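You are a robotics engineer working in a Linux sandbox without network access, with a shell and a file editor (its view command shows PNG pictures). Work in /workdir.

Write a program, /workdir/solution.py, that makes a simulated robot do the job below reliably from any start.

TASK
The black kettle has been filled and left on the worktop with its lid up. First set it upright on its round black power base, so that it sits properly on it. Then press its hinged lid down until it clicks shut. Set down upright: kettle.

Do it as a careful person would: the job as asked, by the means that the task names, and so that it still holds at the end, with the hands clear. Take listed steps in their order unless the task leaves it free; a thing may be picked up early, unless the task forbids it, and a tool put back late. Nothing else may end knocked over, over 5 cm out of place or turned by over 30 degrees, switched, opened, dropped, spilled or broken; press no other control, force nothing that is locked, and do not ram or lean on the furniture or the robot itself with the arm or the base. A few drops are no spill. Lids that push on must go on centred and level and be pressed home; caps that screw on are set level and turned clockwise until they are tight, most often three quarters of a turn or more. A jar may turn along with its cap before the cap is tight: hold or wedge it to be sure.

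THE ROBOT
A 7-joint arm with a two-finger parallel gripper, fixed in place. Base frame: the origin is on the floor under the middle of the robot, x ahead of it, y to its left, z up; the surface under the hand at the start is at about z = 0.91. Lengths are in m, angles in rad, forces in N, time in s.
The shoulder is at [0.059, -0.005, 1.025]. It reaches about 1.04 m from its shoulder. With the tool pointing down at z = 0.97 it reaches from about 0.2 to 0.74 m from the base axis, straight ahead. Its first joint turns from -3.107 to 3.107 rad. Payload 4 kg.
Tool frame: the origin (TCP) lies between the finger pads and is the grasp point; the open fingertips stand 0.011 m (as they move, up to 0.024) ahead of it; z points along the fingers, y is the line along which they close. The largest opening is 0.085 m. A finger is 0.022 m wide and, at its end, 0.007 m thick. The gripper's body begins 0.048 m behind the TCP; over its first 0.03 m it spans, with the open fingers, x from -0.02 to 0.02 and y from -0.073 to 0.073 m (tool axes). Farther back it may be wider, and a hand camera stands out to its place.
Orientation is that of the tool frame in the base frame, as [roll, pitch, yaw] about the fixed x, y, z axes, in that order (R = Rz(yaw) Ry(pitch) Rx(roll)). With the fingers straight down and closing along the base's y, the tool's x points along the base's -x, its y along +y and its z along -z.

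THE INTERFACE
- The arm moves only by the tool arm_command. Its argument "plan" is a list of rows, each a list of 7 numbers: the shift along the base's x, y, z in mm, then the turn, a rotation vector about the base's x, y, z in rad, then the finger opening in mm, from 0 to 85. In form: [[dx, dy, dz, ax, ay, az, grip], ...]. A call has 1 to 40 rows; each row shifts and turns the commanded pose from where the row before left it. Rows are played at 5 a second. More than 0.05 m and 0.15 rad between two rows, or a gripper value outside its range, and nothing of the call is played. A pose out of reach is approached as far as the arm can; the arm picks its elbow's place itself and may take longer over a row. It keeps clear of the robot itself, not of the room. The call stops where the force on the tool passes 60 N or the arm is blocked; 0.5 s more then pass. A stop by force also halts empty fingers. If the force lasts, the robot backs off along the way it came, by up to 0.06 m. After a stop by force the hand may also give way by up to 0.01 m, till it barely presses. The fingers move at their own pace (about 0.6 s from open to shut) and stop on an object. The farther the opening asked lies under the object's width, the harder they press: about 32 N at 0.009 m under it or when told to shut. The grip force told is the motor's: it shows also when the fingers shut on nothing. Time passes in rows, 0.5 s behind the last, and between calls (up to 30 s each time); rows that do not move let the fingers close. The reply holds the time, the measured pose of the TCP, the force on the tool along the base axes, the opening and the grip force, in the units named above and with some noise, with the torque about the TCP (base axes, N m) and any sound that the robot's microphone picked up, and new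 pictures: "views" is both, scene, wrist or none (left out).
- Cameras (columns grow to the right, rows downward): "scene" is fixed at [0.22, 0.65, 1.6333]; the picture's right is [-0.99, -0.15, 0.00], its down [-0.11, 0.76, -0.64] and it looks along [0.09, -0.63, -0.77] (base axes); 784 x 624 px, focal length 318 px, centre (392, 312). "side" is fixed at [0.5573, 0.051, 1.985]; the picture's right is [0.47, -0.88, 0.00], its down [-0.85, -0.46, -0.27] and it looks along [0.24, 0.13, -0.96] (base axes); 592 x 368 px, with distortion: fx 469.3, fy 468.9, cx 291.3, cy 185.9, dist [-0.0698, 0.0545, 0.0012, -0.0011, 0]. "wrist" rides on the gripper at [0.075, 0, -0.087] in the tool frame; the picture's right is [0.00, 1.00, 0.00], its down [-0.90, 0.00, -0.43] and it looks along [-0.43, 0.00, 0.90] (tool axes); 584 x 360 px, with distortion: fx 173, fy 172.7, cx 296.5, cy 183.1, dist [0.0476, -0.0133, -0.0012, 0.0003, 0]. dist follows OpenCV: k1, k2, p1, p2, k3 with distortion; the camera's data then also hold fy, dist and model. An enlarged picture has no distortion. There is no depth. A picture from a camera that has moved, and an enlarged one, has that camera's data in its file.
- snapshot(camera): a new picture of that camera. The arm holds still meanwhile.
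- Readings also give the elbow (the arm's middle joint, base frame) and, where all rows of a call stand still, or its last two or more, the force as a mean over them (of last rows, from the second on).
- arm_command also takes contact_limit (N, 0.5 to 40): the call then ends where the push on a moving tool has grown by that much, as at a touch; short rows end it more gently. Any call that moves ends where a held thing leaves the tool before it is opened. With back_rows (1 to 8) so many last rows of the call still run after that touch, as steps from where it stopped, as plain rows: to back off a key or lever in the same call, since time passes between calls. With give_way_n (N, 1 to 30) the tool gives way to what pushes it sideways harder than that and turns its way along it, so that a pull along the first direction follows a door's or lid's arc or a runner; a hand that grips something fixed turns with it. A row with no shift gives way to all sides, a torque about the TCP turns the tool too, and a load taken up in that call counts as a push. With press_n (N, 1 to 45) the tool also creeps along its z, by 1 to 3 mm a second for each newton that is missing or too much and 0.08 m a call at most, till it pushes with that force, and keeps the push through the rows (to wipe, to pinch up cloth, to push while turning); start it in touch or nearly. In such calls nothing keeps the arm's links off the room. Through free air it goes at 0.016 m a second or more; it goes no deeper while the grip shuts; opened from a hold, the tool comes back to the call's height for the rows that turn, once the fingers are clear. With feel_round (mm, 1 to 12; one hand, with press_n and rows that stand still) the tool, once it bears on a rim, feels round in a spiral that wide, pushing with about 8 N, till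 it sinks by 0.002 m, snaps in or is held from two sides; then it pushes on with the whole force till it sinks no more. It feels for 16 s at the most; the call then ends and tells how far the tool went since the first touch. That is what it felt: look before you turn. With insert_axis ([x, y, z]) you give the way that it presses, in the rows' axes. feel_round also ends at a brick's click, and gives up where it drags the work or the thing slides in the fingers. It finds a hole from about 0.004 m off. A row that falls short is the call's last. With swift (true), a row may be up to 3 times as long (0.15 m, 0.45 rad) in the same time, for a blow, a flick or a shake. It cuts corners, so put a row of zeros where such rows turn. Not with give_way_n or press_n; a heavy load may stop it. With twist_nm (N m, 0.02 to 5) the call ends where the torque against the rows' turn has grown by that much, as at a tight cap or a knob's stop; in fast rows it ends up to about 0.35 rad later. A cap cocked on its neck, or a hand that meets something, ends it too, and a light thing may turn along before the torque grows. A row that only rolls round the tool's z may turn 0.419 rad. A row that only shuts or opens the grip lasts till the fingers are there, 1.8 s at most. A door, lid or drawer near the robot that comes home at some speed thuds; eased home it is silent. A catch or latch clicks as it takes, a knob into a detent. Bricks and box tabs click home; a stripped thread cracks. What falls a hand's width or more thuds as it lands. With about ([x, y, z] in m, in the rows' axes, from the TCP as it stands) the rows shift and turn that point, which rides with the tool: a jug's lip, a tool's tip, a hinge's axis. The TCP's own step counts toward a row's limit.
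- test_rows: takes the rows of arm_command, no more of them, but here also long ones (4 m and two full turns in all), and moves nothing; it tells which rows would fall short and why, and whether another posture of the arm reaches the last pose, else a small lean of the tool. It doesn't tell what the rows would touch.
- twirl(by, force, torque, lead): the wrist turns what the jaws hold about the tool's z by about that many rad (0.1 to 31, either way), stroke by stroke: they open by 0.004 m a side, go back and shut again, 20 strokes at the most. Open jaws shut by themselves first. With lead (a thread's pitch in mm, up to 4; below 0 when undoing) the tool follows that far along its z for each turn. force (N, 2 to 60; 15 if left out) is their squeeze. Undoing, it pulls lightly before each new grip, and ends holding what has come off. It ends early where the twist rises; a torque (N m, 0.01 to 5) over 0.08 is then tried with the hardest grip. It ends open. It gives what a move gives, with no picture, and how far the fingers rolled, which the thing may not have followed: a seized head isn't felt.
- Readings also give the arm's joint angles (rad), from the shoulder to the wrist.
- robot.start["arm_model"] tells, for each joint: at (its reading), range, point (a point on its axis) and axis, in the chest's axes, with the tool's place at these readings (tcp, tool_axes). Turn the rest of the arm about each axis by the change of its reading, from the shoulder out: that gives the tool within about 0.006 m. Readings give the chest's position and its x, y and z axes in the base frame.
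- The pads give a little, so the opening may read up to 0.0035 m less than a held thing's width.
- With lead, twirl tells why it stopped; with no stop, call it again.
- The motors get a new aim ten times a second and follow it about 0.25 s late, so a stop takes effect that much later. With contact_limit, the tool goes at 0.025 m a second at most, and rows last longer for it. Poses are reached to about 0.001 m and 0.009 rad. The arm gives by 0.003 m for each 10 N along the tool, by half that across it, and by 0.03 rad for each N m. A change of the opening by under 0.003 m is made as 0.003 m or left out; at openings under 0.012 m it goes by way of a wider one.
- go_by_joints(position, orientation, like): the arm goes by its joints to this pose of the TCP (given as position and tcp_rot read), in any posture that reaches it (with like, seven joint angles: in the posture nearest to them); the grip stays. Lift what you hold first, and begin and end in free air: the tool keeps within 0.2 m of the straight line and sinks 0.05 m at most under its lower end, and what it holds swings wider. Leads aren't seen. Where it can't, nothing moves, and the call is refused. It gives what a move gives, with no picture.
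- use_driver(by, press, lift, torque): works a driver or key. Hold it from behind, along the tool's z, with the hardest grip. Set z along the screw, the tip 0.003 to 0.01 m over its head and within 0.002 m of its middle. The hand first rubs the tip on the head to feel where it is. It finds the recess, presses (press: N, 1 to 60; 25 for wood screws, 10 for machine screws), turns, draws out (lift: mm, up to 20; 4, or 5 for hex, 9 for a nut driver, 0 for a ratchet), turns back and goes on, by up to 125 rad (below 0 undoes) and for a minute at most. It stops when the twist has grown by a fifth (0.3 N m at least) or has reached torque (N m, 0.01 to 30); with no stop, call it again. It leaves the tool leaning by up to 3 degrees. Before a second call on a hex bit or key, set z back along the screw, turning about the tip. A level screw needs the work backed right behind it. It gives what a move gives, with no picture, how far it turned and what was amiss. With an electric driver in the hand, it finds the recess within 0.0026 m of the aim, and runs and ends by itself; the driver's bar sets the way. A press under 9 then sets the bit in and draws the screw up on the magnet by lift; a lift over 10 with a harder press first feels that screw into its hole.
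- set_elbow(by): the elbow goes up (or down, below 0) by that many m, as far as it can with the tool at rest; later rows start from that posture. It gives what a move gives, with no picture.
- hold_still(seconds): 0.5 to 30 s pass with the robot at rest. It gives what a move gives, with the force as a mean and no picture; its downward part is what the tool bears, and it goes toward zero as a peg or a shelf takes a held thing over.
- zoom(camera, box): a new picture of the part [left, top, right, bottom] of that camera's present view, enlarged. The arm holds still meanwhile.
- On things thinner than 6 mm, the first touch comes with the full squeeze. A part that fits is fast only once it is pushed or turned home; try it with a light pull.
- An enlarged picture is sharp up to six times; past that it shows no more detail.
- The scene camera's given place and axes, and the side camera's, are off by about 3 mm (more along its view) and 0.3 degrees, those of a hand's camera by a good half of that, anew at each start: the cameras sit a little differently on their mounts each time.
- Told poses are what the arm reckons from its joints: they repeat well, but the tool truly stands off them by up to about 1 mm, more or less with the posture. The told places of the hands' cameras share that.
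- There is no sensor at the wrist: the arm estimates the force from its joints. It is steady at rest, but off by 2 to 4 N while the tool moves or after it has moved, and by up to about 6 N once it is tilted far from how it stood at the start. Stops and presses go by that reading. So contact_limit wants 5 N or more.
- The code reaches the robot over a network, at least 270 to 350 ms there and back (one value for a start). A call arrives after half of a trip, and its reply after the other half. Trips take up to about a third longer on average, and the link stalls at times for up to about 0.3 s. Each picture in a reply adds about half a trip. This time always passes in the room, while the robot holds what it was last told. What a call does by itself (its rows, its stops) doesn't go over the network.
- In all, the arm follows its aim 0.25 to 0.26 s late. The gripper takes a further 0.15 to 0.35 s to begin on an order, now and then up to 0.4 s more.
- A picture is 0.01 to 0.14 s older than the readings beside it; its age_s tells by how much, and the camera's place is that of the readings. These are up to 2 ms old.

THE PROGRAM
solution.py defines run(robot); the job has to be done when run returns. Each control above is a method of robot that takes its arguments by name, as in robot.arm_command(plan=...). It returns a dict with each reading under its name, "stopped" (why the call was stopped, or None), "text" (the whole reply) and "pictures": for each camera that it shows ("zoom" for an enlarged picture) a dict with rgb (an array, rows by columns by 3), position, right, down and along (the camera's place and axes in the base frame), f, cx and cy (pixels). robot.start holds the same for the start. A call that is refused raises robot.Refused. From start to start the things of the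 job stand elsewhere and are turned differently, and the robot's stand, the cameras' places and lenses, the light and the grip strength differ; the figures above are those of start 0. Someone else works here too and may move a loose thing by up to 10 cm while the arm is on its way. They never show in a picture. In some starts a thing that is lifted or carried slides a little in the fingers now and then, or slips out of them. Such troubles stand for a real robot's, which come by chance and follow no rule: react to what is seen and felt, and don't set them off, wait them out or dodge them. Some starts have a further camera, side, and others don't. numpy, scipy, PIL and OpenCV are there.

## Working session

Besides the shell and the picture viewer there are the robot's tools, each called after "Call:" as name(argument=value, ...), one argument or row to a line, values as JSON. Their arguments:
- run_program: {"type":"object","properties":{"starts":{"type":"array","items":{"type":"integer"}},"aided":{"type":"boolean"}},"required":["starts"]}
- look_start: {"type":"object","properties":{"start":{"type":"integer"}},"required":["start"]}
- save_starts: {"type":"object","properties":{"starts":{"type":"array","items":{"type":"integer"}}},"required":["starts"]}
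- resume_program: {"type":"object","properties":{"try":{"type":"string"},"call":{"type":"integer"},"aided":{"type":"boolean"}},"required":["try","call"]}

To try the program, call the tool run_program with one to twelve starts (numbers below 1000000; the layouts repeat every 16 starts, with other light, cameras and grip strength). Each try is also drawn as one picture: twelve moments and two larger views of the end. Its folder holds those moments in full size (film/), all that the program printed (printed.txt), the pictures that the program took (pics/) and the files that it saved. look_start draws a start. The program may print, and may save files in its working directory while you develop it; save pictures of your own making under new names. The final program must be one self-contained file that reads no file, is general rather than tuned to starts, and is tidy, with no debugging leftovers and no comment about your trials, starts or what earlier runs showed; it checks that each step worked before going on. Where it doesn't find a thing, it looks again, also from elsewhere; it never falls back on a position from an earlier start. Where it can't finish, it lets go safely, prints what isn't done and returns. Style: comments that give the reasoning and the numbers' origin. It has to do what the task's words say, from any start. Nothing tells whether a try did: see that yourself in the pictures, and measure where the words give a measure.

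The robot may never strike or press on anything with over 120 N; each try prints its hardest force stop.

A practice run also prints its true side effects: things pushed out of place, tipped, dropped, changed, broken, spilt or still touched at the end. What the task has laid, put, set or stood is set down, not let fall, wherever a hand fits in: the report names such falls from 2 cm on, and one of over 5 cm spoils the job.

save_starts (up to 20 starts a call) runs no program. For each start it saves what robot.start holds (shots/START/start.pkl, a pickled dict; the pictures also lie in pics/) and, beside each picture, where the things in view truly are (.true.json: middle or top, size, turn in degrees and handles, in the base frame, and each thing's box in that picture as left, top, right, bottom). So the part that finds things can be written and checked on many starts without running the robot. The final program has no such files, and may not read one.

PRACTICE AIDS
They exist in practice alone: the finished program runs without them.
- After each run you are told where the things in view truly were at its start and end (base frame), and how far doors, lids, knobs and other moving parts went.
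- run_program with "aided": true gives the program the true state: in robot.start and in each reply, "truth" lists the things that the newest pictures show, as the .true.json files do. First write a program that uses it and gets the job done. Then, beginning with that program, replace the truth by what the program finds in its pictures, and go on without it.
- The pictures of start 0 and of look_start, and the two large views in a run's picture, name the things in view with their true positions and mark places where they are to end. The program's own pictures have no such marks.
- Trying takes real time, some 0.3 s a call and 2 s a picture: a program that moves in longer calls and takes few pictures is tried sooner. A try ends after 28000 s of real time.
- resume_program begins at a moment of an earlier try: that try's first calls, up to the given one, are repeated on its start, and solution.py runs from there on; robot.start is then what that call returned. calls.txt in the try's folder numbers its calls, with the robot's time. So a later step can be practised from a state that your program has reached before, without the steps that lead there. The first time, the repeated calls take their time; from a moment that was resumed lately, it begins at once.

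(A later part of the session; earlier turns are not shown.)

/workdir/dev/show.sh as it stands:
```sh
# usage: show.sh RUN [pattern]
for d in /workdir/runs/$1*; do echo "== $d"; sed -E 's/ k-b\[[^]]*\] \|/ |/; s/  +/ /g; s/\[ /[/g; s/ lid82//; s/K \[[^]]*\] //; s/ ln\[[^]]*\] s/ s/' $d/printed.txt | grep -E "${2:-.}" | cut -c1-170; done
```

```bash
cd /workdir; cat src/f_job.py
```

```text
HIGH = 1.28
CARRY = RIM + 0.012
SWEEP = RIM + 0.004
GRIP_POINT = np.array([0.1255, 0, 0.10])
LIFT = (GRIP_POINT + 0.003 * aim(deg(-90), deg(30))[:, 2], aim(deg(-90), deg(30), deg(-35)))
LIFT_ENTRY = (LIFT[0], aim(deg(-90), deg(30), deg(-15)))
PRESS_AXES = aim(deg(-90), deg(25))
PRESS = (np.array([-0.013, -0.002, 0.228]) + PRESS_AXES @ (0.011, 0, -0.024), PRESS_AXES)
HELD = (0.002, 0.002, 0.008, 0.02, 0.02, 0.15)
NUDGED = (0.008, 0.008, *LYING[2:])


class Unfinished(Exception):
    pass


def backed(pose, by=0.09):
    return pose[0] - by * level(bearing(pose[1][:, 2])), pose[1]


def behind_lid(angle, off):
    axes = aim(deg(-90), deg(20))
    return HINGE + turn([0, angle, 0]) @ (-0.08, 0.025, off) - 0.024 * axes[:, 2], axes


def upright(place, yaw, height=0.0):
    return Thing([], np.r_[place[:2], TOP + height], turn(yaw * UP))


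def leg(start, end, step=0.02):
    spin = ((end.yaw - bearing(end.foot)) % (2 * np.pi) - (start.yaw - bearing(start.foot)) % (2 * np.pi)
            + bearing(end.foot) - bearing(start.foot))
    count = int(max(apart(start.foot, end.foot), 0.15 * abs(spin)) / step) + 1
    return [upright(start.foot + s * (end.foot - start.foot), start.yaw + s * spin, end.foot[2] - TOP)
            for s in np.arange(1, count + 1) / count]


class Job:
    def __init__(self, robot):
        self.arm = Arm(robot)
        self.kettle = self.base = self.worktop = self.cord = self.hold = None
        self.lid, self.seated, self.latched = LID_UP, False, False

    def log(self, *a):
        pass

    def overhead(self, tcp, axes):
        outward = level(bearing(tcp))
        askew = wrap(bearing(axes[:, 2]) - bearing(tcp))
        options = [(abs(radius - apart(tcp, 0)) + 0.15 * abs(share * askew), radius, share)
                   for radius in np.arange(0.38, 0.621, 0.02) for share in (0, 0.15, 0.3, 0.5)]
        for _, radius, share in sorted(options):
            pose = radius * outward + HIGH * UP, turn(-share * askew * UP) @ axes
            if self.arm.reaches([pose]):
                return pose
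        raise Unfinished('the arm cannot get above the kettle')

    def rise(self):
        arm = self.arm
        if arm.tcp[2] < HIGH - 0.02 and not arm.move(self.overhead(arm.tcp, arm.axes)):
            raise Unfinished('the way up is blocked')

    def overlook(self, target, aside=0.0):
        self.rise()
        tcp = np.clip(apart(target, 0) - 0.3, 0.42, 0.62) * level(bearing(target) + aside) + HIGH * UP
        sight = target - tcp - 0.1 * UP
        pitch = np.clip(np.arctan2(-sight[2], apart(sight, 0) + 0.05) - deg(15), deg(25), deg(50))
        if not self.arm.swing(tcp, aim(bearing(sight), pitch)):
            raise Unfinished('the arm cannot get to where it would look from')

    def draw_in(self):
        arm = self.arm
        inward = 0.33 * level(bearing(arm.tcp))
        arm.move((inward + arm.tcp[2] * UP, arm.axes), (inward + HIGH * UP, arm.axes))

    def survey(self):
        grid = plane(np.array([0.3, 0, TOP]), 0.9)
        views = []
        for direction in deg([-10, -55, 35, -100, 80]):
            self.overlook(0.75 * level(direction) + TOP * UP)
            views = views[:-1] + self.arm.views()
            self.kettle = search_kettle(views, grid, self.lid)
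            self.base = search_base(views, grid, [self.kettle])
            self.log('survey')
            if min(self.kettle.support, self.base.support) > 0.25:
                return
        raise Unfinished('the kettle or its base is nowhere in sight')

    def find_kettle(self):
        middle = self.kettle.foot + 0.13 * UP
        for aside in (0, 0.35, -0.35):
            self.overlook(middle, aside)
            views = self.arm.views(middle, 0.3)
            for lid in (LID_UP, 0.0):
                kettle = search_kettle(views, plane(np.r_[middle[:2], TOP], 0.15), lid, self.base)
                self.log('find', lid, kettle.support, kettle.top_support)
                if kettle.top_support > 0.2:
                    break
            if kettle.support > 0.35:
                self.kettle, self.lid = kettle, lid
                self.log('kettle')
                return True
        return False

    def find_base(self):
        arm, kettle = self.arm, self.kettle
        for aside in (0, -0.3, 0.3):
            self.overlook(self.base.foot, aside)
            wide = arm.views()
            base = search_base(wide, plane(self.base.foot, 0.15), [kettle])
            covered = apart(kettle.foot, base.foot) < 0.17
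            if covered:
                fit([kettle, base], [LOOSE, LYING], arm.views((kettle.foot + base.foot) / 2 + 0.12 * UP, 0.24))
            else:
                views = arm.views(base.foot, 0.14)
                fit([base], [LYING], views, [kettle])
            if base.support > 0.3:
                self.base, self.worktop = base, Worktop(wide + wide[:1], base, kettle)
                self.cord = None if covered else cord_on_seat(views[0], base)
                self.seated = apart(kettle.foot, base.foot) < 0.011 and kettle.tilt < deg(1.5)
                self.log('base')
                return True
            self.log('no base', base.support)
        return False

    def look(self):
        if not (self.kettle and self.find_kettle() and self.find_base()):
            self.survey()
            if not (self.find_kettle() and self.find_base()):
                raise Unfinished('the kettle or its base cannot be made out')

    def liftable(self, kettle):
        grasp = kettle.pose(LIFT)
        return self.arm.reaches([grasp, backed(grasp)])

    def approach(self, grasp, opening, elbow_out=0.0):
        arm, kettle = self.arm, self.kettle
        ready = backed(kettle.pose(grasp))
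        self.rise()
        above = self.overhead(*ready)
        if not (arm.swing(*above, elbow_out) or arm.swing(*above)):
            raise Unfinished('the arm cannot get above the handle')
        if not arm.move(ready, grip=opening):
            arm.move(above)
            return False
        before = kettle.foot
        skews = fit([kettle], [STANDING if kettle.tilt < 0.001 else LOOSE], arm.views(kettle.foot + 0.13 * UP, 0.2))
        self.log('ready')
        if kettle.support > 0.3 and apart(before, kettle.foot) < 0.015:
            arm.scene_skew, arm.scene_error = arm.scene_skew + skews[-1], 0.002
            if arm.move(backed(kettle.pose(grasp), 0.05), rest=0) and arm.move(kettle.pose(grasp), contact_limit=8):
                return True
            arm.move(ready)
        else:
            kettle.foot = before
        arm.move(above)
        return False

    def withdraw(self):
        arm = self.arm
        arm.move(backed((arm.tcp, arm.axes)), speed=0.06)
        self.rise()

    def plan_swivel(self):
        kettle = self.kettle
        pivot = kettle.foot - 0.02 * level(kettle.yaw)
        start = (kettle.yaw - bearing(kettle.foot)) % (2 * np.pi)

        def swung(angle):
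            return upright(pivot + 0.02 * level(kettle.yaw + angle), kettle.yaw + angle, kettle.foot[2] - TOP)

        angles = np.arange(0, 2 * np.pi, deg(5)) - start
        margin = ndimage.distance_transform_edt([self.liftable(swung(a)) for a in angles])
        if not margin.any():
            raise Unfinished('the kettle stands out of reach')
        goal = min(angles[margin >= min(5, margin.max())], key=abs)
        steps = np.linspace(0, goal, int(abs(goal) / deg(8)) + 2)
        best = (np.inf, None, None)
        for side in deg(np.arange(-90, 101, 10)):
            for pitch in deg([25, 40, 50]):
                axes = aim(np.pi + side, pitch)
                grasp, poses, last = (GRIP_POINT - 0.006 * axes[:, 2], axes), [], None
                for angle in steps:
                    pose = swung(angle).pose(grasp)
                    joints = self.arm.posture(*pose)
                    if joints is None or not self.arm.reaches([backed(pose)]) or last is not None and abs(joints - last).max() > 0.6:
                        break
                    poses.append(pose)
                    last = joints
                if len(poses) > 1:
                    askew = max(abs(wrap(bearing(p[1][:, 2]) - bearing(kettle.foot))) for p in poses)
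                    cost = 3 * abs(goal - steps[len(poses) - 1]) + askew + 2 * max(0, abs(side) - deg(70)) + abs(pitch - deg(40))
                    best = min(best, (cost, grasp, [swung(a) for a in steps[1:len(poses)]]), key=lambda plan: plan[0])
        if best[1] is None:
            raise Unfinished('the handle points where the arm cannot reach it')
        return best[1:]

    def swivel(self):
        arm, kettle = self.arm, self.kettle
        grasp, way = self.plan_swivel()
        self.log('swivel', np.degrees(wrap(way[-1].yaw - kettle.yaw)), np.degrees(wrap(bearing(grasp[1][:, 2]) - np.pi)), np.degrees(np.arcsin(-grasp[1][2, 2])))
        planned = kettle.foot
        if not self.approach(grasp, 42):
            return
        arm.set_grip(0)
        if 0.017 < arm.reading['finger_gap'] < 0.028:
            arm.move(*[(tcp + kettle.foot - planned, axes) for tcp, axes in (k.pose(grasp) for k in way)], speed=0.1)
            kettle.foot, kettle.axes = way[-1].foot, way[-1].axes
        self.log('swivelled')
        arm.set_grip(42)
        self.withdraw()

    def plan_route(self):
        base = self.base
        outward = bearing(base.foot)
        extent = np.vstack([ring(0.078, 0, 16), 0.125 * level(deg([-60.0])), [(0.137, 0, 0), (0.16, -0.02, 0), (0.18, 0.06, 0), (0.16, 0.12, 0)]])
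        height = CARRY if self.cord is None else SWEEP
        best = (np.inf, None)
        for yaw in outward + deg(np.arange(80, 151, 5)):
            goal = upright(base.foot, yaw, height)
            if not (self.liftable(goal) and self.arm.reaches([goal.pose(behind_lid(LID_UP, 0.045)), goal.pose(PRESS)])):
                continue
            for entry in outward + np.pi + deg(np.arange(-90, 41, 10)):
                for bend in deg([0, -25, 25, -50, 50]):
                    via = upright(base.foot + 0.06 * level(entry + bend), yaw, height)
                    gate = upright(via.foot + 0.15 * level(entry), yaw, CARRY)
                    way = leg(self.kettle, gate, 0.04) + leg(gate, via, 0.04) + leg(via, goal, 0.04)
                    room = self.worktop.clearance(np.array([k.foot + extent @ k.axes.T for k in way]))
                    cost = 0.1 * (np.clip(0.04 - room, 0, 0.08) ** 2).sum() + 1e-3 * (yaw - outward - deg(115)) ** 2 + 1e-4 * bend ** 2
                    if self.cord is not None:
                        aside = np.array([k.foot - self.cord[0] for k in way[-6:-2]]) @ self.cord[1]
                        cost += 2 * min((np.maximum(0.055 - side * aside, 0) ** 2).mean() for side in (-1, 1))
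                    best = min(best, (cost, [gate, via, goal]), key=lambda plan: plan[0])
        if best[1] is None:
            raise Unfinished('the base stands out of reach')
        return best[1]

    @property
    def holding(self):
        return self.hold is not None and self.arm.reading['grip_force'] > 6 and self.arm.reading['finger_gap'] > 0.039

    def follow(self):
        kettle, arm = self.kettle, self.arm
        kettle.axes = arm.axes @ self.hold[1].T
        kettle.foot = arm.tcp - kettle.axes @ self.hold[0]

    def check_hold(self):
        kettle, base, arm = self.kettle, self.base, self.arm
        self.follow()
        if not self.holding:
            self.log('lost')
            return False
        views = arm.view('scene', (kettle.foot + base.foot) / 2 + 0.12 * UP, 0.2 + apart(kettle.foot, base.foot) / 3)
        arm.view('wrist', kettle.foot, 1.0)
        pinch = arm.tcp + arm.axes @ LIFT[1].T @ (GRIP_POINT - LIFT[0])
        pivot = np.array([GRIP_POINT[0], 0, self.hold[0][2]])
        swung = [turn(angle * UP) @ kettle.axes for angle in deg(np.arange(-30, 31, 2))]
        guesses = [Thing(kettle.parts, pinch - axes @ pivot, axes) for axes in (kettle.axes, *swung)]
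        guesses = guesses[0], best_match(views, guesses[1:], box([0], [0], np.arange(-0.03, 0.007, 0.003)), 0.003)
        for guess in guesses:
            guess.pivot = pivot
            fit([guess], [HELD], views, reaches=(0.006, 0.005, 0.004, 0.003, 0.003))
        seen = max(guesses, key=lambda guess: guess.support)
        if seen.support > 0.3:
            kettle.foot, kettle.axes = seen.foot, seen.axes
            self.hold = (arm.tcp - kettle.foot) @ kettle.axes, kettle.axes.T @ arm.axes
        kettle.support = seen.support
        nudged = Thing(base.parts, base.foot, base.axes)
        fit([nudged], [NUDGED], views, [kettle])
        if nudged.support > 0.3:
            base.foot = nudged.foot
        base.support = nudged.support
        self.log('hold')
        slid, swung = self.hold[0][2] - LIFT[0][2], np.linalg.norm(turn_between(LIFT[1], self.hold[1]))
        return seen.support > 0.15 and slid < 0.03 and swung < deg(35)

    def carry(self, goal, hop, speed):
        way = leg(self.kettle, goal)
        for part in np.array_split(way, -(-len(way) // hop)):
            levelled = upright(self.kettle.foot, self.kettle.yaw, goal.foot[2] - TOP)
            self.arm.move(*[k.pose(self.hold) for k in (levelled, *part)], speed=speed, rest=3)
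            if not self.check_hold():
                return False
        return True

    def place(self):
        arm, kettle, base = self.arm, self.kettle, self.base
        gate, via, goal = self.plan_route()
        self.log('route', *[np.r_[(k.foot - base.foot)[:2] * 1000, np.degrees(k.yaw)].astype(int) for k in (gate, via)], self.cord is not None)
        planned, askew = base.foot, apart(kettle.foot, base.foot) < 0.17
        if not self.approach(LIFT_ENTRY, 47, deg(55) * (apart(base.foot, 0) > 0.86)):
            return
        arm.move(kettle.pose(LIFT), grip=49, rest=3, speed=0.1)
        arm.set_grip(39)
        self.hold = LIFT
        arm.shift((TOP + CARRY + 0.002 - kettle.foot[2]) * UP, speed=0.02, rest=3)

        def shifted(stop):
            return upright(stop.foot + base.foot - planned, stop.yaw, stop.foot[2] - TOP)

        over = (self.check_hold() and self.carry(gate, 6, 0.06) and not askew
                and self.carry(shifted(via), 2, 0.04) and self.carry(shifted(goal), 2, 0.04))
        for _ in range(2):
            if over and (apart(kettle.foot, base.foot) > 0.003 or kettle.tilt > deg(1)):
                over = self.carry(upright(base.foot, kettle.yaw, SWEEP), 2, 0.03)
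        if not over and self.holding and apart(kettle.foot, base.foot) < 0.17:
            arm.move(*[k.pose(self.hold) for k in leg(kettle, upright(shifted(gate).foot, kettle.yaw, CARRY))], speed=0.04)
        self.put_down()

    def put_down(self):
        arm = self.arm
        if self.holding:
            arm.shift(-0.06 * UP, speed=0.01, contact_limit=9)
        self.follow()
        self.log('down')
        self.hold = None
        arm.set_grip(49)
        arm.move((arm.tcp, arm.axes @ LIFT[1].T @ LIFT_ENTRY[1]), speed=0.1, grip=47)
        self.withdraw()

    def shut_lid(self):
        arm, kettle = self.arm, self.kettle
        arm.clicked = False
        knob, axes = kettle.pose(PRESS)
        start = kettle.pose(behind_lid(LID_UP, 0.045)) if self.lid else (knob + 0.05 * UP, axes)
        arm.move(backed(start, 0.12), grip=0)
        arm.move(start, speed=0.1)
        if self.lid:
            arm.move(*[kettle.pose(behind_lid(deg(a), 0.022)) for a in (82, 70, 60, 50, 40, 30)], speed=0.03, contact_limit=10)
        self.log('pushed')
        arm.move((knob + 0.015 * UP, axes), speed=0.05, rest=3)
        rest = arm.force[2]
        arm.shift(-0.03 * UP, speed=0.01, contact_limit=6)
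        depth = 0.0
        while not arm.clicked and arm.force[2] - rest < 46 and arm.tcp[2] > knob[2] - 0.02 and depth < 0.07:
            arm.shift(-0.003 * UP, speed=0.01, rest=2)
            depth += 0.003
        self.log('pressed', arm.clicked, (arm.tcp[2] - knob[2]) * 1000, arm.force[2] - rest, depth * 1000)
        self.latched = arm.clicked
        arm.shift((depth + 0.03) * UP, speed=0.05)
        arm.move(backed((arm.tcp, arm.axes), 0.2))


def run(robot):
    job = Job(robot)
    try:
        job.draw_in()
        for _ in range(6):
            job.look()
            if not job.seated:
                job.place() if job.liftable(job.kettle) else job.swivel()
            elif job.lid or not job.latched:
                job.shut_lid()
            else:
                print('Done')
                return
        raise Unfinished('too many attempts')
    except (Unfinished, robot.Refused) as why:
        print('Not done:', why)
```

```bash
cd /workdir; ls runs | tail -20; sh dev/show.sh 023_start7 | head -120
```

```text
016_start13
016_start14
017_start10
017_start3
017_start8
018_start3
019_start13
019_start14
019_start2
020_start13
020_start14
020_start2
021_start13
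022_start13
023_start13
023_start2
023_start7
024_start13
025_start14
026_start13
== /workdir/runs/023_start7
 swing [-1.4 0.1 -1.6 1.1 0.1 2.1 3. ] [-0.1 -0.4 0. 2.2 -0.1 0. 0.1] far top 1.39 low 1.16
 swing [-0.1 -0.4 0. 2.2 -0.1 0. 0.1] [-0.2 -0.4 0. 1.8 -0. 0.8 0. ] far top 1.43 low 1.25
 17.3 survey y-171 s0.38 B s0.44 | eK[-1 2 0] ey-1.9 eB[1 1] T k-b[-228 219 0] ln[-0.2 -0.2] by144 | F[0 -4 -2] g85.1/0
 swing [-0.2 -0.4 0. 1.8 -0. 0.8 0. ] [0.2 -0.5 0. 1.9 0.1 0.8 -0.1] far top 1.43 low 1.26
 22.1 find 1.43 0.56 0.54
 22.1 kettle y-170 s0.56 B s0.44 | eK[0 1 0] ey-0.6 eB[1 1] T k-b[-228 219 0] ln[-0.2 -0.2] by144 | F[-1 -3 -1] g85.1/0
 swing [0.2 -0.5 0. 1.9 0.1 0.8 -0.1] [-0.1 -0. 0.1 1.5 -0. 0.8 0.1] far top 1.47 low 1.26
 26.2 base y-170 s0.56 B s0.67 | eK[0 1 0] ey-0.6 eB[-3 1] T k-b[-228 219 0] ln[-0.2 -0.2] by144 | F[0 -3 -2] g85.1/0
 26.2 swivel -22.91 -10.0 50.0
 swing [-0.1 -0. 0.1 1.5 -0. 0.8 0.1] [0.3 -0.2 -0. 1.5 0.2 1.2 -0.3] far top 1.48 low 1.26
 33.8 ready y-170 s0.61 B s0.67 | eK[0 1 0] ey-0.7 eB[-3 1] T k-b[-228 219 0] ln[-0.2 -0.2] by144 | F[-1 -3 -1] g42.0/0 q[0.1 -0.1 -0.2 2.3 0.6 0.3 -0.8]
 43.9 swivelled y167 s0.61 B s0.67 | eK[-2 -4 0] ey-2.0 eB[-3 1] T k-b[-226 231 0] ln[-0.2 0.2] by144 | F[-3 -4 1] g23.2/38 q[0.6 0.2 -0. 1.9 0.9 0.8 -1.6]
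 swing [0.7 0. -0.1 1.3 0.7 1.5 -1.2] [0.3 -0.5 0. 1.9 0.1 0.8 -0.1] far top 1.46 low 1.25
 56.4 find 1.43 0.54 0.43
 56.4 kettle y169 s0.54 B s0.67 | eK[0 0 0] ey-0.2 eB[-3 1] T k-b[-226 231 0] ln[-0.2 -0.1] by144 | F[-1 -3 -1] g42.4/0
 swing [0.3 -0.5 0. 1.9 0.1 0.8 -0.1] [-0.1 -0. 0.1 1.5 -0. 0.8 0.1] far top 1.47 low 1.26
 60.6 base y169 s0.54 B s0.68 | eK[0 0 0] ey-0.2 eB[-3 1] T k-b[-226 231 0] ln[-0.2 -0.1] by144 | F[1 -3 -1] g42.4/0
 60.6 route [-137.0, 136.0, 116.0] [-59.0, 8.0, 116.0] 0.0
 swing [-0.1 -0. 0.1 1.5 -0. 0.8 0.1] [-0. -0.4 0. 2.2 -0. 0. 0.1] far top 1.47 low 1.25
 swing [-0. -0.4 0. 2.2 -0. 0. 0.1] [-1.3 0.6 -1.6 1.3 -0.3 1.3 1.4] far top 1.44 low 1.10
 76.8 ready y169 s0.60 B s0.68 | eK[0 0 0] ey-0.1 eB[-3 1] T k-b[-226 231 0] ln[-0.2 -0.1] by144 | F[-2 -2 -2] g47.7/0 q[-1.2 1.1 -1.3 1.7 -0. 1. 1.8]
 91.4 hold y168 s0.72 B s0.50 | eK[1 -2 -4] ey-0.4 eB[-1 -1] T k-b[-223 230 40] ln[1.7 -0.1] by144 | F[-2 -2 -16] g44.1/21 q[-1. 1. -1.4 1.7 0. 0.8 1.9]
 96.5 hold y138 s0.72 B s0.51 | eK[0 0 0] ey0.1 eB[-1 -2] T k-b[-176 175 40] ln[0.8 -0.6] by144 | F[-1 -2 -15] g44.1/21 q[-1. 0.8 -1.3 1.9 -0.1 0.2 1.6]
101.2 hold y116 s0.69 B s0.47 | eK[0 -1 0] ey0.4 eB[-1 -2] T k-b[-141 138 34] ln[-0.4 -0.3] by144 | F[-1 -2 -16] g44.1/21 q[-0.7 0.6 -1. 1.9 -0.3 -0.1 1.4]
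105.2 hold y117 s0.68 B s0.49 | eK[0 -1 0] ey0.0 eB[-1 -2] T k-b[-119 107 35] ln[-0.3 -0. ] by144 | F[-2 -2 -17] g44.1/20 q[-0.7 0.7 -1. 1.8 -0.2 -0. 1.4]
109.1 hold y116 s0.59 B s0.51 | eK[-1 -2 0] ey0.0 eB[-1 -2] T k-b[-100 73 35] ln[0.1 0.2] by144 | F[-2 -2 -16] g44.1/21 q[-0.8 0.7 -1. 1.7 -0.2 0. 1.5]
113.9 hold y116 s0.54 B s0.55 | eK[-3 -2 -1] ey-0.9 eB[-1 -2] T k-b[-79 42 36] ln[-0.6 -0. ] by144 | F[0 -3 -15] g44.1/21 q[-0.8 0.8 -1. 1.6 -0.2 0.2 1.5]
118.0 hold y117 s0.56 B s0.73 | eK[-1 0 -2] ey0.2 eB[0 -2] T k-b[-58 8 35] ln[0.1 0.4] by144 | F[-1 -2 -17] g44.1/21 q[-0.8 0.9 -1. 1.5 -0.1 0.2 1.5]
122.1 hold y116 s0.60 B s0.62 | eK[-5 -2 0] ey-1.8 eB[0 -2] T k-b[-18 1 36] ln[0.4 0. ] by144 | F[0 -2 -16] g44.1/21 q[-0.7 0.9 -0.9 1.4 -0.1 0.3 1.5]
126.3 hold y116 s0.60 B s0.62 | eK[-5 -3 0] ey-2.0 eB[0 -3] T k-b[4 0 35] ln[-0.4 0. ] by144 | F[-1 -2 -17] g44.1/21 q[-0.7 0.9 -0.9 1.3 -0.1 0.4 1.5]
 STOP stopped in row 16: the force on the tool changed by as much as was asked; the commanded po
131.5 down y116 s0.60 B s0.62 | eK[-5 -3 0] ey-1.3 eB[0 -3] T k-b[3 -1 16] ln[0.5 0.3] by144 | F[0 -1 -12] g44.1/21
 swing [-1.4 0.4 -1.3 1.4 -0.4 0.8 1.2] [-0.2 -0.1 0. 1.7 -0.1 0.4 0.1] far top 1.44 low 1.18
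147.4 find 1.43 0.44 0.69
147.4 kettle y114 s0.44 B s0.62 | eK[-15 1 4] ey-3.8 eB[0 -3] T k-b[4 -2 16] ln[0.1 0. ] by144 | F[0 -4 -2] g48.8/0
 swing [-0.2 -0.1 0. 1.7 -0.1 0.4 0.1] [-0.2 -0. 0. 1.5 -0. 0.8 0.1] far top 1.47 low 1.26
151.1 base y116 s0.46 B s0.43 | eK[-9 2 1] ey-1.3 eB[9 -2] T k-b[4 -2 16] ln[0.1 0. ] by144 | F[0 -3 -1] g48.8/0
151.1 route [-176.0, 81.0, 116.0] [-58.0, -11.0, 116.0] 0.0
 swing [-0.2 -0. 0. 1.5 -0. 0.8 0.1] [-0.1 -0.4 0.1 2.2 -0. 0. 0. ] far top 1.47 low 1.25
 swing [-0.1 -0.4 0.1 2.2 -0. 0. 0. ] [-1.4 0.6 -1.7 1.4 0.3 0.8 0.6] far top 1.45 low 1.12
165.3 ready y117 s0.50 B s0.43 | eK[-4 1 1] ey-0.7 eB[9 -2] T k-b[4 -2 16] ln[0.1 0. ] by144 | F[-2 -2 -1] g48.8/0 q[-1. 0.9 -1.2 1.6 0.5 0.2 0.7]
178.3 hold y116 s0.47 B s0.63 | eK[-7 1 -7] ey-1.4 eB[1 -3] T k-b[3 -3 36] ln[2.2 -0.2] by144 | F[-1 -2 -17] g43.1/22 q[-0.8 1. -1.2 1.3 0.7 0.4 0.9]
183.8 hold y116 s0.46 B s0.60 | eK[-5 1 -8] ey-0.6 eB[0 -3] T k-b[-81 35 47] ln[2.9 0.2] by144 | F[0 -3 -16] g43.1/21 q[-0.9 0.8 -1.1 1.6 0.6 0.1 0.8]
188.5 hold y116 s0.62 B s0.63 | eK[-1 -2 -2] ey-0.1 eB[0 -3] T k-b[-165 80 43] ln[1.6 0.5] by144 | F[-1 -2 -17] g43.1/21 q[-0.9 0.6 -1.1 1.9 0.6 -0.1 0.7]
 STOP stopped in row 26: the force on the tool changed by as much as was asked; the commanded po
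195.7 down y116 s0.62 B s0.63 | eK[-1 -2 -3] ey0.0 eB[0 -3] T k-b[-164 80 3] ln[2.4 0.6] by144 | F[-1 -1 -11] g43.1/22
 swing [-1.5 0.6 -1.9 1.6 0.4 0.6 0.5] [-0. -0.4 0. 2.2 -0.1 0. 0.1] far top 1.44 low 1.10
 swing [-0. -0.4 0. 2.2 -0.1 0. 0.1] [-0.1 -0.5 0. 2. 0. 0.6 0. ] far top 1.40 low 1.25
215.2 find 1.43 0.44 0.53
215.2 kettle y115 s0.44 B s0.63 | eK[-2 1 0] ey-0.4 eB[0 -3] T k-b[-165 80 0] ln[-0.1 0. ] by144 | F[1 -2 -3] g46.0/0
 swing [-0.1 -0.5 0. 2. 0. 0.6 0. ] [-0.1 -0. 0. 1.5 -0. 0.8 0.1] far top 1.47 low 1.26
219.3 base y115 s0.44 B s0.60 | eK[-2 1 0] ey-0.4 eB[-1 0] T k-b[-165 80 0] ln[-0.1 0. ] by144 | F[2 -4 -2] g46.0/0
219.3 route [-184.0, 100.0, 121.0] [-52.0, 28.0, 121.0] 1.0
 swing [-0.1 -0. 0. 1.5 -0. 0.8 0.1] [-0. -0.4 0. 2.2 -0.1 0. 0.1] far top 1.47 low 1.25
 swing [-0. -0.4 0. 2.2 -0.1 0. 0.1] [-1.4 0.6 -1.9 1.6 0.6 0.7 0.3] far top 1.44 low 1.10
234.2 ready y116 s0.60 B s0.60 | eK[-1 0 0] ey0.2 eB[-1 0] T k-b[-165 80 0] ln[-0.1 0. ] by144 | F[-1 -2 -3] g46.0/0 q[-1.1 0.5 -1. 2.2 0.7 -0.3 0.3]
248.8 hold y115 s0.59 B s0.59 | eK[-2 -1 -4] ey-0.4 eB[-1 -2] T k-b[-165 77 41] ln[2.5 0.1] by144 | F[0 -3 -16] g43.1/21 q[-0.8 0.6 -1. 1.9 0.8 -0.1 0.4]
252.4 hold y122 s0.63 B s0.61 | eK[-1 -2 -2] ey-0.2 eB[-1 -3] T k-b[-184 101 39] ln[0.6 0.2] by144 | F[0 -3 -16] g43.1/21 q[-1. 0.7 -1.3 2. 0.9 0. 0.5]
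256.6 hold y122 s0.65 B s0.61 | eK[0 -1 0] ey0.3 eB[-1 -2] T k-b[-151 82 28] ln[0.1 0. ] by144 | F[-1 -3 -16] g43.1/22 q[-1. 0.8 -1.3 1.9 0.9 0.1 0.5]
260.5 hold y122 s0.63 B s0.56 | eK[0 -1 -1] ey0.2 eB[-1 -2] T k-b[-119 63 28] ln[-0.3 -0.1] by144 | F[-1 -1 -17] g43.1/21 q[-1. 0.9 -1.3 1.7 0.9 0.2 0.6]
264.5 hold y122 s0.59 B s0.54 | eK[0 -1 0] ey0.2 eB[-1 -2] T k-b[-86 46 27] ln[-0.4 0.2] by144 | F[-3 -4 -18] g43.1/22 q[-1. 1. -1.4 1.6 0.9 0.3 0.7]
269.4 hold y122 s0.58 B s0.56 | eK[-1 0 -1] ey0.3 eB[-1 -2] T k-b[-51 28 28] ln[-0.1 0.1] by144 | F[-3 -2 -16] g43.1/21 q[-0.9 1.1 -1.4 1.5 1. 0.5 0.7]
273.6 hold y120 s0.60 B s0.69 | eK[-4 -4 0] ey-2.0 eB[0 -2] T k-b[-18 10 27] ln[-0.6 -0.1] by144 | F[0 -1 -16] g43.5/22 q[-0.9 1.2 -1.5 1.3 1. 0.6 0.8]
277.1 hold y121 s0.62 B s0.61 | eK[-5 -5 0] ey-1.9 eB[0 -2] T k-b[3 1 28] ln[0. 0.5] by144 | F[-1 -2 -15] g43.5/21 q[-0.8 1.3 -1.5 1.2 0.9 0.6 0.9]
 STOP stopped in row 13: the force on the tool changed by as much as was asked; the commanded po
281.7 down y121 s0.62 B s0.61 | eK[-3 -2 -1] ey-0.6 eB[0 -2] T k-b[1 -2 18] ln[1.2 0.1] by144 | F[0 -2 -10] g43.5/21
 swing [-1.3 0.9 -1.9 1.4 0.6 1. 0.5] [-0.1 -0.4 0. 2.2 -0.1 0. 0.1] far top 1.45 low 1.08
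 swing [-0.1 -0.4 0. 2.2 -0.1 0. 0.1] [-0.2 -0.1 0. 1.7 -0.1 0.4 0.1] far top 1.43 low 1.25
301.2 find 1.43 0.41 0.65
301.2 kettle y118 s0.41 B s0.61 | eK[-13 3 4] ey-3.3 eB[0 -2] T k-b[1 -2 16] ln[0.1 0. ] by144 | F[0 -3 -2] g48.8/0
 swing [-0.2 -0.1 0. 1.7 -0.1 0.4 0.1] [-0.2 -0. 0. 1.5 -0. 0.8 0. ] far top 1.47 low 1.26
305.0 base y121 s0.44 B s0.43 | eK[-10 2 0] ey-0.4 eB[8 -2] T k-b[1 -2 16] ln[0.1 0. ] by144 | F[-1 -2 -2] g48.8/0
305.0 route [-175.0, 81.0, 116.0] [-58.0, -11.0, 116.0] 0.0
 swing [-0.2 -0. 0. 1.5 -0. 0.8 0. ] [-0.1 -0.4 0.1 2.2 -0. 0. 0. ] far top 1.47 low 1.25
 swing [-0.1 -0.4 0.1 2.2 -0. 0. 0. ] [-1.4 0.6 -1.6 1.4 0.1 0.9 0.8] far top 1.45 low 1.12
319.1 ready y119 s0.46 B s0.43 | eK[-6 2 1] ey-2.0 eB[8 -2] T k-b[1 -2 16] ln[0.1 0. ] by144 | F[0 -1 -2] g48.8/0 q[-1. 1. -1.2 1.5 0.3 0.4 1. ]
332.8 hold y118 s0.53 B s0.63 | eK[-6 -1 -3] ey-2.5 eB[1 -4] T k-b[0 -3 39] ln[2.3 -0.3] by144 | F[-2 -2 -16] g43.5/20 q[-0.8 1. -1.2 1.3 0.5 0.4 1.1]
338.3 hold y118 s0.54 B s0.58 | eK[0 0 -2] ey-0.2 eB[0 -4] T k-b[-85 36 39] ln[1.5 -0.9] by144 | F[-1 -3 -17] g43.5/20 q[-0.9 0.8 -1.1 1.6 0.4 0.2 1. ]
343.9 hold y116 s0.62 B s0.63 | eK[0 -2 1] ey0.1 eB[0 -4] T k-b[-169 80 36] ln[0.2 -0.2] by144 | F[-1 -1 -17] g43.5/21 q[-0.9 0.6 -1.1 2. 0.4 -0.1 0.9]
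 STOP stopped in row 22: the force on the tool changed by as much as was asked; the commanded po
350.6 down y116 s0.62 B s0.63 | eK[-1 -2 1] ey-0.1 eB[0 -4] T k-b[-168 81 0] ln[0.6 0.1] by144 | F[-1 -1 -14] g43.5/21
 swing [-1.5 0.5 -1.8 1.6 0.1 0.6 0.6] [-0. -0.4 0. 2.2 -0.2 0. 0.2] far top 1.44 low 1.12
 swing [-0. -0.4 0. 2.2 -0.2 0. 0.2] [-0.1 -0.5 0. 2. -0. 0.6 0. ] far top 1.40 low 1.25
370.0 find 1.43 0.44 0.5
370.0 kettle y115 s0.44 B s0.63 | eK[-1 0 0] ey-0.6 eB[0 -4] T k-b[-169 82 0] ln[-0.1 0. ] by144 | F[1 -3 -3] g46.4/0
 swing [-0.1 -0.5 0. 2. -0. 0.6 0. ] [-0.1 -0. 0.1 1.5 -0. 0.8 0.1] far top 1.47 low 1.26
374.0 base y115 s0.44 B s0.59 | eK[-1 0 0] ey-0.6 eB[-1 -1] T k-b[-169 82 0] ln[-0.1 0. ] by144 | F[1 -2 -2] g46.4/0
374.0 route [-184.0, 100.0, 121.0] [-52.0, 28.0, 121.0] 1.0
 swing [-0.1 -0. 0.1 1.5 -0. 0.8 0.1] [-0.1 -0.4 0. 2.2 -0. 0. 0. ] far top 1.47 low 1.25
 swing [-0.1 -0.4 0. 2.2 -0. 0. 0. ] [-1.4 0.6 -1.9 1.6 0.6 0.7 0.2] far top 1.44 low 1.10
388.8 ready y116 s0.60 B s0.59 | eK[-1 0 0] ey0.1 eB[-1 -1] T k-b[-169 82 0] ln[-0.1 0. ] by144 | F[-2 -2 -4] g46.4/0 q[-1.1 0.5 -1. 2.2 0.7 -0.3 0.3]
403.7 hold y115 s0.58 B s0.64 | eK[-1 -1 -3] ey-0.3 eB[-1 -3] T k-b[-168 79 41] ln[2.4 0.4] by144 | F[-1 -3 -15] g43.5/22 q[-0.8 0.6 -1. 2. 0.8 -0.1 0.4]
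407.2 hold y122 s0.63 B s0.60 | eK[-1 -2 -2] ey-0.1 eB[-1 -3] T k-b[-182 101 39] ln[0.6 0.2] by144 | F[-1 -2 -16] g43.5/22 q[-1. 0.7 -1.2 2. 0.9 0. 0.5]
411.5 hold y122 s0.64 B s0.59 | eK[0 0 -1] ey0.2 eB[-1 -3] T k-b[-150 81 28] ln[0.1 -0. ] by144 | F[-2 -1 -16] g43.5/22 q[-1. 0.8 -1.3 1.9 0.9 0.1 0.5]
415.5 hold y121 s0.64 B s0.56 | eK[0 -1 -1] ey0.2 eB[-1 -3] T k-b[-119 64 27] ln[-0.5 -0. ] by144 | F[-1 -1 -16] g43.5/22 q[-1. 0.9 -1.3 1.7 0.9 0.2 0.6]
420.5 hold y122 s0.58 B s0.51 | eK[0 -2 -1] ey0.0 eB[-1 -2] T k-b[-84 47 28] ln[-0.1 0.1] by144 | F[-1 -3 -16] g43.5/22 q[-1. 1.1 -1.4 1.6 1. 0.4 0.6]
424.4 hold y122 s0.57 B s0.59 | eK[1 -1 -1] ey0.1 eB[-1 -2] T k-b[-53 26 27] ln[-0.3 -0.2] by144 | F[-1 0 -17] g43.5/22 q[-0.9 1.1 -1.4 1.5 1. 0.5 0.7]
429.2 hold y119 s0.61 B s0.70 | eK[-4 -3 -2] ey-1.8 eB[0 -2] T k-b[-19 9 29] ln[-0.5 -0.1] by144 | F[-1 -2 -17] g43.5/22 q[-0.9 1.2 -1.5 1.3 1. 0.6 0.8]
432.5 hold y121 s0.61 B s0.62 | eK[-5 -3 -1] ey-1.7 eB[0 -2] T k-b[3 0 28] ln[0.7 0.1] by144 | F[-1 -2 -17] g43.5/22 q[-0.8 1.3 -1.5 1.2 1. 0.6 0.9]
 STOP stopped in row 12: the force on the tool changed by as much as was asked; the commanded po
437.0 down y121 s0.61 B s0.62 | eK[-4 -3 -1] ey-1.1 eB[0 -2] T k-b[2 0 18] ln[1.3 0.2] by144 | F[-2 0 -11] g43.5/21
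Not done: too many attempts
```

```bash
cd /workdir; sh dev/show.sh 023_start2 | head -120; sh dev/show.sh 023_start13
```

```text
== /workdir/runs/023_start2
 swing [-0.2 -0. -0.5 1.1 -0. 2. 2.9] [-0.2 -0.4 0. 1.8 -0. 0.9 0.1] far top 1.43 low 1.23
 12.5 survey y119 s0.44 B s0.45 | eK[-1 2 0] ey-0.7 eB[1 1] T k-b[-164 319 0] ln[0. 0.1] by55 | F[0 0 -1] g85.3/0
 swing [-0.2 -0.4 0. 1.8 -0. 0.9 0.1] [0.5 -0.5 0. 1.9 0.2 0.8 -0.3] far top 1.43 low 1.26
 18.0 find 1.43 0.51 0.53
 18.0 kettle y119 s0.51 B s0.45 | eK[-3 0 0] ey-0.3 eB[1 1] T k-b[-164 319 0] ln[0. 0.1] by55 | F[1 0 0] g85.3/0
 swing [0.5 -0.5 0. 1.9 0.2 0.8 -0.3] [-0.1 -0.2 0. 1.7 -0. 0.8 0. ] far top 1.45 low 1.27
 22.3 base y119 s0.51 B s0.71 | eK[-3 0 0] ey-0.3 eB[-1 1] T k-b[-164 319 0] ln[0. 0.1] by55 | F[-1 1 1] g85.3/0
 22.3 route [-52.0, 199.0, 126.0] [3.0, 59.0, 126.0] 1.0
 swing [-0.1 -0.2 0. 1.7 -0. 0.8 0. ] [0.6 -0.2 0. 1.8 0.1 0.5 0.1] far top 1.45 low 1.25
 32.4 ready y119 s0.69 B s0.71 | eK[-2 0 0] ey-0.1 eB[-1 1] T k-b[-164 319 0] ln[0. 0.1] by55 | F[0 1 1] g47.2/0 q[-1.7 -0.4 -2. 2.4 0.6 -0.6 -0.5]
 46.9 hold y119 s0.64 B s0.61 | eK[-2 -1 -2] ey-0.4 eB[-3 1] T k-b[-165 317 38] ln[1.4 -0.3] by55 | F[0 0 -14] g44.8/19 q[-1.9 -0.5 -2.1 2.1 0.9 -0.5 -0.5]
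 52.9 hold y131 s0.46 B s0.74 | eK[3 -2 -2] ey-1.5 eB[-4 1] T k-b[-98 262 21] ln[-0.7 -3.3] by55 | F[0 0 -12] g46.1/25 q[-2.2 -0.5 -2.1 2. 1.2 -0.8 -0.6]
 58.6 hold y126 s0.13 B s0.19 | eK[-4 -15 20] ey-24.0 eB[-4 1] T k-b[-49 214 18] ln[-3.9 -14.2] by55 | F[0 0 -9] g42.0/19 q[-2.4 -0.5 -2.1 1.9 1.2 -0.9 -0.6]
 STOP stopped in row 5: the force on the tool changed by as much as was asked; the commanded pos
 61.7 down y126 s0.13 B s0.19 | eK[-8 -18 20] ey-25.6 eB[-4 1] T k-b[-45 215 17] ln[-2.8 -13.9] by55 | F[0 1 -8] g41.6/16
 STOP stopped in row 6: the held thing left the tool; the commanded pose is now the measured one
 swing [-2. -0. -2. 1.6 2.2 -0.7 -1.8] [0.1 -0.4 -0.1 2.2 0.3 0. -0.3] far top 1.44 low 1.24
 swing [0.1 -0.4 -0.1 2.2 0.3 0. -0.3] [0.2 -0.5 0. 2. 0.2 0.5 -0.2] far top 1.40 low 1.24
 84.5 find 1.43 0.49 0.54
 84.5 kettle y141 s0.49 B s0.19 | eK[-1 0 0] ey0.1 eB[-4 1] T k-b[-42 228 0] ln[-0.1 -0.1] by55 | F[-1 1 2] g47.6/0
 swing [0.2 -0.5 0. 2. 0.2 0.5 -0.2] [-0.1 -0.3 0. 1.7 -0. 0.8 0. ] far top 1.44 low 1.26
 88.3 base y141 s0.49 B s0.69 | eK[-1 0 0] ey0.1 eB[-2 1] T k-b[-42 228 0] ln[-0.1 -0.1] by55 | F[0 1 1] g47.6/0
 88.3 route [-52.0, 199.0, 121.0] [3.0, 59.0, 121.0] 1.0
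 swing [-0.1 -0.3 0. 1.7 -0. 0.8 0. ] [-0.3 0.2 -0. 1.4 -1. 1.2 1.6] far top 1.46 low 1.23
 99.6 ready y140 s0.61 B s0.69 | eK[-1 0 0] ey-0.5 eB[-2 1] T k-b[-42 228 0] ln[-0.1 -0.1] by55 | F[1 1 2] g47.6/0 q[-0.3 0.5 -0.1 2. -1.5 0.8 2.5]
114.0 hold y141 s0.63 B s0.46 | eK[1 -1 -1] ey0.0 eB[-3 1] T k-b[-43 227 37] ln[0.6 -1.1] by55 | F[0 1 -12] g45.6/18 q[-0.1 0.5 -0.1 1.8 -1.4 0.7 2.6]
119.2 hold y121 s0.72 B s0.55 | eK[1 0 -1] ey0.7 eB[-2 1] T k-b[-57 199 30] ln[0.2 -0.8] by55 | F[0 0 -13] g45.6/19 q[0. 0.4 -0.1 1.9 -2.1 0.4 2.9]
123.1 hold y121 s0.76 B s0.00 | eK[1 0 -1] ey0.6 eB[-2 1] T k-b[-45 163 27] ln[0.2 -0.5] by55 | F[0 1 -13] g45.6/19 q[-0. 0.4 -0.1 1.9 -1.9 0.4 2.9]
127.0 hold y122 s0.73 B s0.00 | eK[1 -1 -1] ey0.7 eB[-2 1] T k-b[-29 131 28] ln[-0.3 0. ] by55 | F[0 1 -12] g45.6/19 q[-0.1 0.5 -0.1 1.8 -1.8 0.5 2.8]
131.0 hold y121 s0.78 B s0.53 | eK[0 -1 -1] ey0.7 eB[-1 -1] T k-b[-14 95 28] ln[-0. -0.1] by55 | F[0 1 -13] g45.6/19 q[-0.2 0.5 -0.1 1.8 -1.7 0.6 2.7]
135.3 hold y123 s0.76 B s0.63 | eK[1 0 -1] ey0.7 eB[-1 -2] T k-b[3 63 28] ln[-0.1 0.1] by55 | F[0 0 -12] g45.6/19 q[-0.2 0.5 -0. 1.7 -1.6 0.7 2.6]
139.0 hold y124 s0.67 B s0.76 | eK[0 0 -1] ey0.3 eB[-1 -2] T k-b[6 34 28] ln[-0.3 1.1] by55 | F[0 1 -13] g45.6/20 q[-0.3 0.6 -0. 1.7 -1.5 0.7 2.6]
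142.7 hold y125 s0.69 B s0.76 | eK[1 -1 -1] ey0.6 eB[-1 1] T k-b[7 19 27] ln[-0.5 1.1] by65 | F[1 2 -13] g46.1/20 q[-0.3 0.5 0. 1.7 -1.5 0.7 2.6]
146.3 hold y126 s0.69 B s0.68 | eK[1 0 -2] ey0.4 eB[-1 0] T k-b[2 10 29] ln[0.5 0.7] by71 | F[1 0 -13] g46.1/21 q[-0.3 0.5 0. 1.7 -1.4 0.7 2.5]
149.4 hold y127 s0.69 B s0.71 | eK[0 0 -1] ey0.6 eB[0 0] T k-b[1 6 28] ln[0.2 0.3] by75 | F[0 1 -13] g46.1/20 q[-0.3 0.5 0.1 1.6 -1.4 0.8 2.5]
 STOP stopped in row 13: the force on the tool changed by as much as was asked; the commanded po
153.8 down y127 s0.69 B s0.71 | eK[0 -1 -1] ey0.0 eB[0 0] T k-b[3 7 18] ln[1.2 0.6] by75 | F[0 3 -7] g46.1/20
 swing [-0.4 0.2 0.2 1.4 -1. 1.2 1.6] [-0.2 -0.3 0. 1.9 -0.1 0.5 0.1] far top 1.45 low 1.23
170.4 find 1.43 0.45 0.67
170.4 kettle y127 s0.45 B s0.71 | eK[-1 2 1] ey0.3 eB[-1 0] T k-b[1 6 16] ln[0. -0.] by75 | F[0 0 1] g46.8/0
 swing [-0.2 -0.3 0. 1.9 -0.1 0.5 0.1] [-0.2 -0.2 0. 1.7 -0.1 0.8 0.1] far top 1.44 low 1.26
173.9 base y128 s0.55 B s0.61 | eK[1 2 -1] ey0.5 eB[0 0] T k-b[1 6 16] ln[0. -0.] by75 | F[0 1 1] g46.8/0
187.2 pushed y128 s0.55 B s0.61 | eK[1 2 -1] ey0.5 eB[0 0] T k-b[1 6 16] ln[0. -0.] by75 lid3 | F[0 1 1] g0.0/23 q[-0.3 0.8 0.7 1. -1.7 1.5 1.6]
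 STOP stopped in row 11: the force on the tool changed by as much as was asked; the commanded po
 heard: click 197.4
197.4 pressed 1.0 -0.03 8.3 9.0
 swing [-0.6 0.5 0.7 1.1 -1.5 1.9 1.6] [-0.2 -0.4 0.1 2.2 -0. 0. 0.1] far top 1.43 low 1.18
 swing [-0.2 -0.4 0.1 2.2 -0. 0. 0.1] [-0.2 -0.3 0. 1.9 -0. 0.5 0.1] far top 1.42 low 1.25
212.3 find 1.43 0.28 0.02
212.3 find 0.0 0.5 0.0
212.3 kettle y128 s0.50 B s0.61 | eK[2 2 1] ey0.9 eB[0 0] T k-b[0 6 16] ln[-0. 0.] by75 lid-0 | F[0 1 1] g0.0/23
 swing [-0.2 -0.3 0. 1.9 -0. 0.5 0.1] [-0.2 -0.2 0. 1.7 -0. 0.8 0.1] far top 1.44 low 1.26
216.6 base y128 s0.57 B s0.59 | eK[3 2 -1] ey0.7 eB[0 0] T k-b[0 6 16] ln[-0. 0.] by75 lid-0 | F[0 2 1] g0.0/23
Done
== /workdir/runs/023_start13
 swing [-1.7 -0.1 -1.5 1.1 -0.1 2.1 -3. ] [-0.1 -0.4 0. 2.2 0.1 0. -0.1] far top 1.40 low 1.18
 swing [-0.1 -0.4 0. 2.2 0.1 0. -0.1] [-0.2 -0.4 0. 1.8 -0.1 0.8 0.1] far top 1.43 low 1.25
 16.0 survey y157 s0.35 B s0.54 | eK[2 -1 0] ey-0.3 eB[5 -1] T k-b[-178 309 0] ln[0. 0.2] by52 | F[-2 3 -1] g85.2/0
 swing [-0.2 -0.4 0. 1.8 -0.1 0.8 0.1] [0.2 -0.6 -0. 2. 0.1 0.7 -0.1] far top 1.43 low 1.26
 20.7 find 1.43 0.58 0.55
 20.7 kettle y157 s0.58 B s0.54 | eK[2 -1 0] ey0.1 eB[5 -1] T k-b[-178 309 0] ln[0. 0.2] by52 | F[-1 3 -1] g85.2/0
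 swing [0.2 -0.6 -0. 2. 0.1 0.7 -0.1] [-0.2 0. 0.1 1.5 -0.1 0.8 0.1] far top 1.48 low 1.27
 24.9 base y157 s0.58 B s0.74 | eK[2 -1 0] ey0.1 eB[1 0] T k-b[-178 309 0] ln[0. 0.2] by52 | F[-3 3 -1] g85.2/0
 24.9 route [-129.0, 160.0, 96.0] [-21.0, 55.0, 96.0] 1.0
 swing [-0.2 0. 0.1 1.5 -0.1 0.8 0.1] [-0.1 -0.4 0. 2.2 -0.1 0. 0.1] far top 1.48 low 1.25
 swing [-0.1 -0.4 0. 2.2 -0.1 0. 0.1] [-1.2 0.7 -1.5 1.2 -0.2 1.3 1.4] far top 1.44 low 1.12
 39.8 ready y157 s0.65 B s0.74 | eK[0 1 0] ey-0.1 eB[1 0] T k-b[-178 309 0] ln[0. 0.2] by52 | F[0 1 -2] g47.3/0 q[-1.2 1. -1.3 1.8 -0.1 0.7 1.7]
 54.0 hold y158 s0.66 B s0.46 | eK[2 0 -2] ey-0.2 eB[0 3] T k-b[-177 312 39] ln[1.2 0.5] by52 | F[0 0 -17] g44.9/18 q[-1. 1. -1.4 1.7 0. 0.6 1.8]
 59.6 hold y124 s0.76 B s0.14 | eK[3 1 -1] ey0.7 eB[0 3] T k-b[-152 227 37] ln[-0.1 -0.5] by52 | F[-1 1 -16] g45.1/20 q[-0.8 0.7 -1.1 1.9 -0.2 -0. 1.4]
 65.5 hold y96 s0.70 B s0.00 | eK[3 -1 -3] ey0.5 eB[0 3] T k-b[-133 161 35] ln[-0.3 -0.5] by52 | F[-2 2 -14] g45.1/20 q[-0.2 0.5 -0.3 1.8 -0.7 -0.2 1.4]
 69.5 hold y93 s0.71 B s0.00 | eK[3 0 -3] ey0.4 eB[0 3] T k-b[-115 135 30] ln[0.3 -1.2] by52 | F[-3 4 -16] g45.1/20 q[-0.2 0.5 -0.4 1.7 -0.6 -0.2 1.4]
 74.2 hold y92 s0.67 B s0.16 | eK[5 0 -3] ey0.5 eB[0 3] T k-b[-92 108 32] ln[0.6 -1.3] by52 | F[-2 3 -15] g45.6/19 q[-0.4 0.6 -0.5 1.6 -0.5 -0.1 1.4]
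 78.8 hold y102 s0.64 B s0.60 | eK[3 -1 -4] ey-0.2 eB[1 3] T k-b[-34 90 29] ln[-1.1 2.9] by52 | F[-1 1 -17] g45.6/19 q[-0.5 0.7 -0.7 1.5 -0.3 -0. 1.4]
 83.8 hold y97 s0.62 B s0.68 | eK[2 0 -4] ey-0.0 eB[1 3] T k-b[-23 59 30] ln[0.3 0.1] by52 | F[-2 3 -16] g45.6/20 q[-0.3 0.7 -0.4 1.4 -0.4 0.1 1.3]
 87.4 hold y96 s0.60 B s0.69 | eK[3 2 -5] ey0.1 eB[1 3] T k-b[-14 34 30] ln[0.6 -0.3] by55 | F[-1 3 -14] g45.6/20 q[-0.4 0.7 -0.4 1.3 -0.4 0.1 1.3]
 91.6 hold y95 s0.62 B s0.60 | eK[4 1 -4] ey0.1 eB[-3 6] T k-b[-12 27 29] ln[0.3 -0.4] by71 | F[0 3 -14] g46.1/18 q[-0.4 0.8 -0.4 1.3 -0.4 0.2 1.4]
 95.1 hold y95 s0.69 B s0.63 | eK[3 1 -4] ey-0.2 eB[1 4] T k-b[-3 10 20] ln[0.5 -0.5] by83 | F[-2 5 -14] g46.1/18 q[-0.5 0.8 -0.4 1.2 -0.4 0.2 1.4]
 STOP stopped in row 7: the arm was blocked; the commanded pose is now the measured one
 99.0 hold y95 s0.65 B s0.56 | eK[3 -1 -4] ey-0.1 eB[0 2] T k-b[-3 6 16] ln[0. -0.2] by83 | F[-2 4 -12] g46.1/18 q[-0.5 0.8 -0.5 1.2 -0.4 0.2 1.4]
 STOP stopped in row 8: the force on the tool changed by as much as was asked; the commanded pos
102.4 down y95 s0.65 B s0.56 | eK[5 2 -6] ey1.3 eB[0 2] T k-b[-5 3 18] ln[1.5 0.5] by83 | F[-1 5 -10] g46.1/17
 swing [-1.1 0. -0.7 1.6 -0.7 0.7 1.1] [-0.4 -0.1 -0.1 1.7 -0.1 0.4 0.2] far top 1.45 low 1.24
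118.4 find 1.43 0.5 0.61
118.4 kettle y94 s0.50 B s0.56 | eK[1 1 0] ey-0.3 eB[0 2] T k-b[-4 5 16] ln[0. -0.1] by83 | F[-2 3 -1] g46.8/0
 swing [-0.4 -0.1 -0.1 1.7 -0.1 0.4 0.2] [-0.4 0. -0.1 1.5 -0.1 0.7 0.1] far top 1.47 low 1.26
122.0 base y95 s0.61 B s0.63 | eK[5 1 -2] ey0.4 eB[4 1] T k-b[-4 5 16] ln[0. -0.1] by83 | F[0 3 -1] g46.8/0
134.3 pushed y95 s0.61 B s0.63 | eK[5 1 -2] ey0.4 eB[4 1] T k-b[-4 5 16] ln[0. -0.1] by83 lid3 | F[-2 3 -2] g0.0/27 q[-0.8 0.7 -0.5 1.1 -0.7 0.4 1.2]
 STOP stopped in row 11: the force on the tool changed by as much as was asked; the commanded po
 heard: click 147.5
147.5 pressed 1.0 -0.59 9.3 15.0
 swing [-1.4 0.1 -0.7 1.6 -1. 0.9 1.3] [-0.5 -0.1 -0.1 1.7 -0.1 0.4 0.2] far top 1.43 low 1.22
158.5 find 1.43 0.35 0.02
158.5 find 0.0 0.48 0.0
158.5 kettle y95 s0.48 B s0.63 | eK[7 0 -2] ey0.9 eB[4 1] T k-b[-4 5 16] ln[0. -0.1] by83 lid-0 | F[-2 3 -1] g0.0/27
 swing [-0.5 -0.1 -0.1 1.7 -0.1 0.4 0.2] [-0.5 0. -0.1 1.5 -0.1 0.7 0.1] far top 1.47 low 1.26
162.7 base y95 s0.57 B s0.64 | eK[5 0 -2] ey0.5 eB[4 0] T k-b[-4 5 16] ln[0. -0.1] by83 lid-0 | F[-2 3 0] g0.0/27
Done
```

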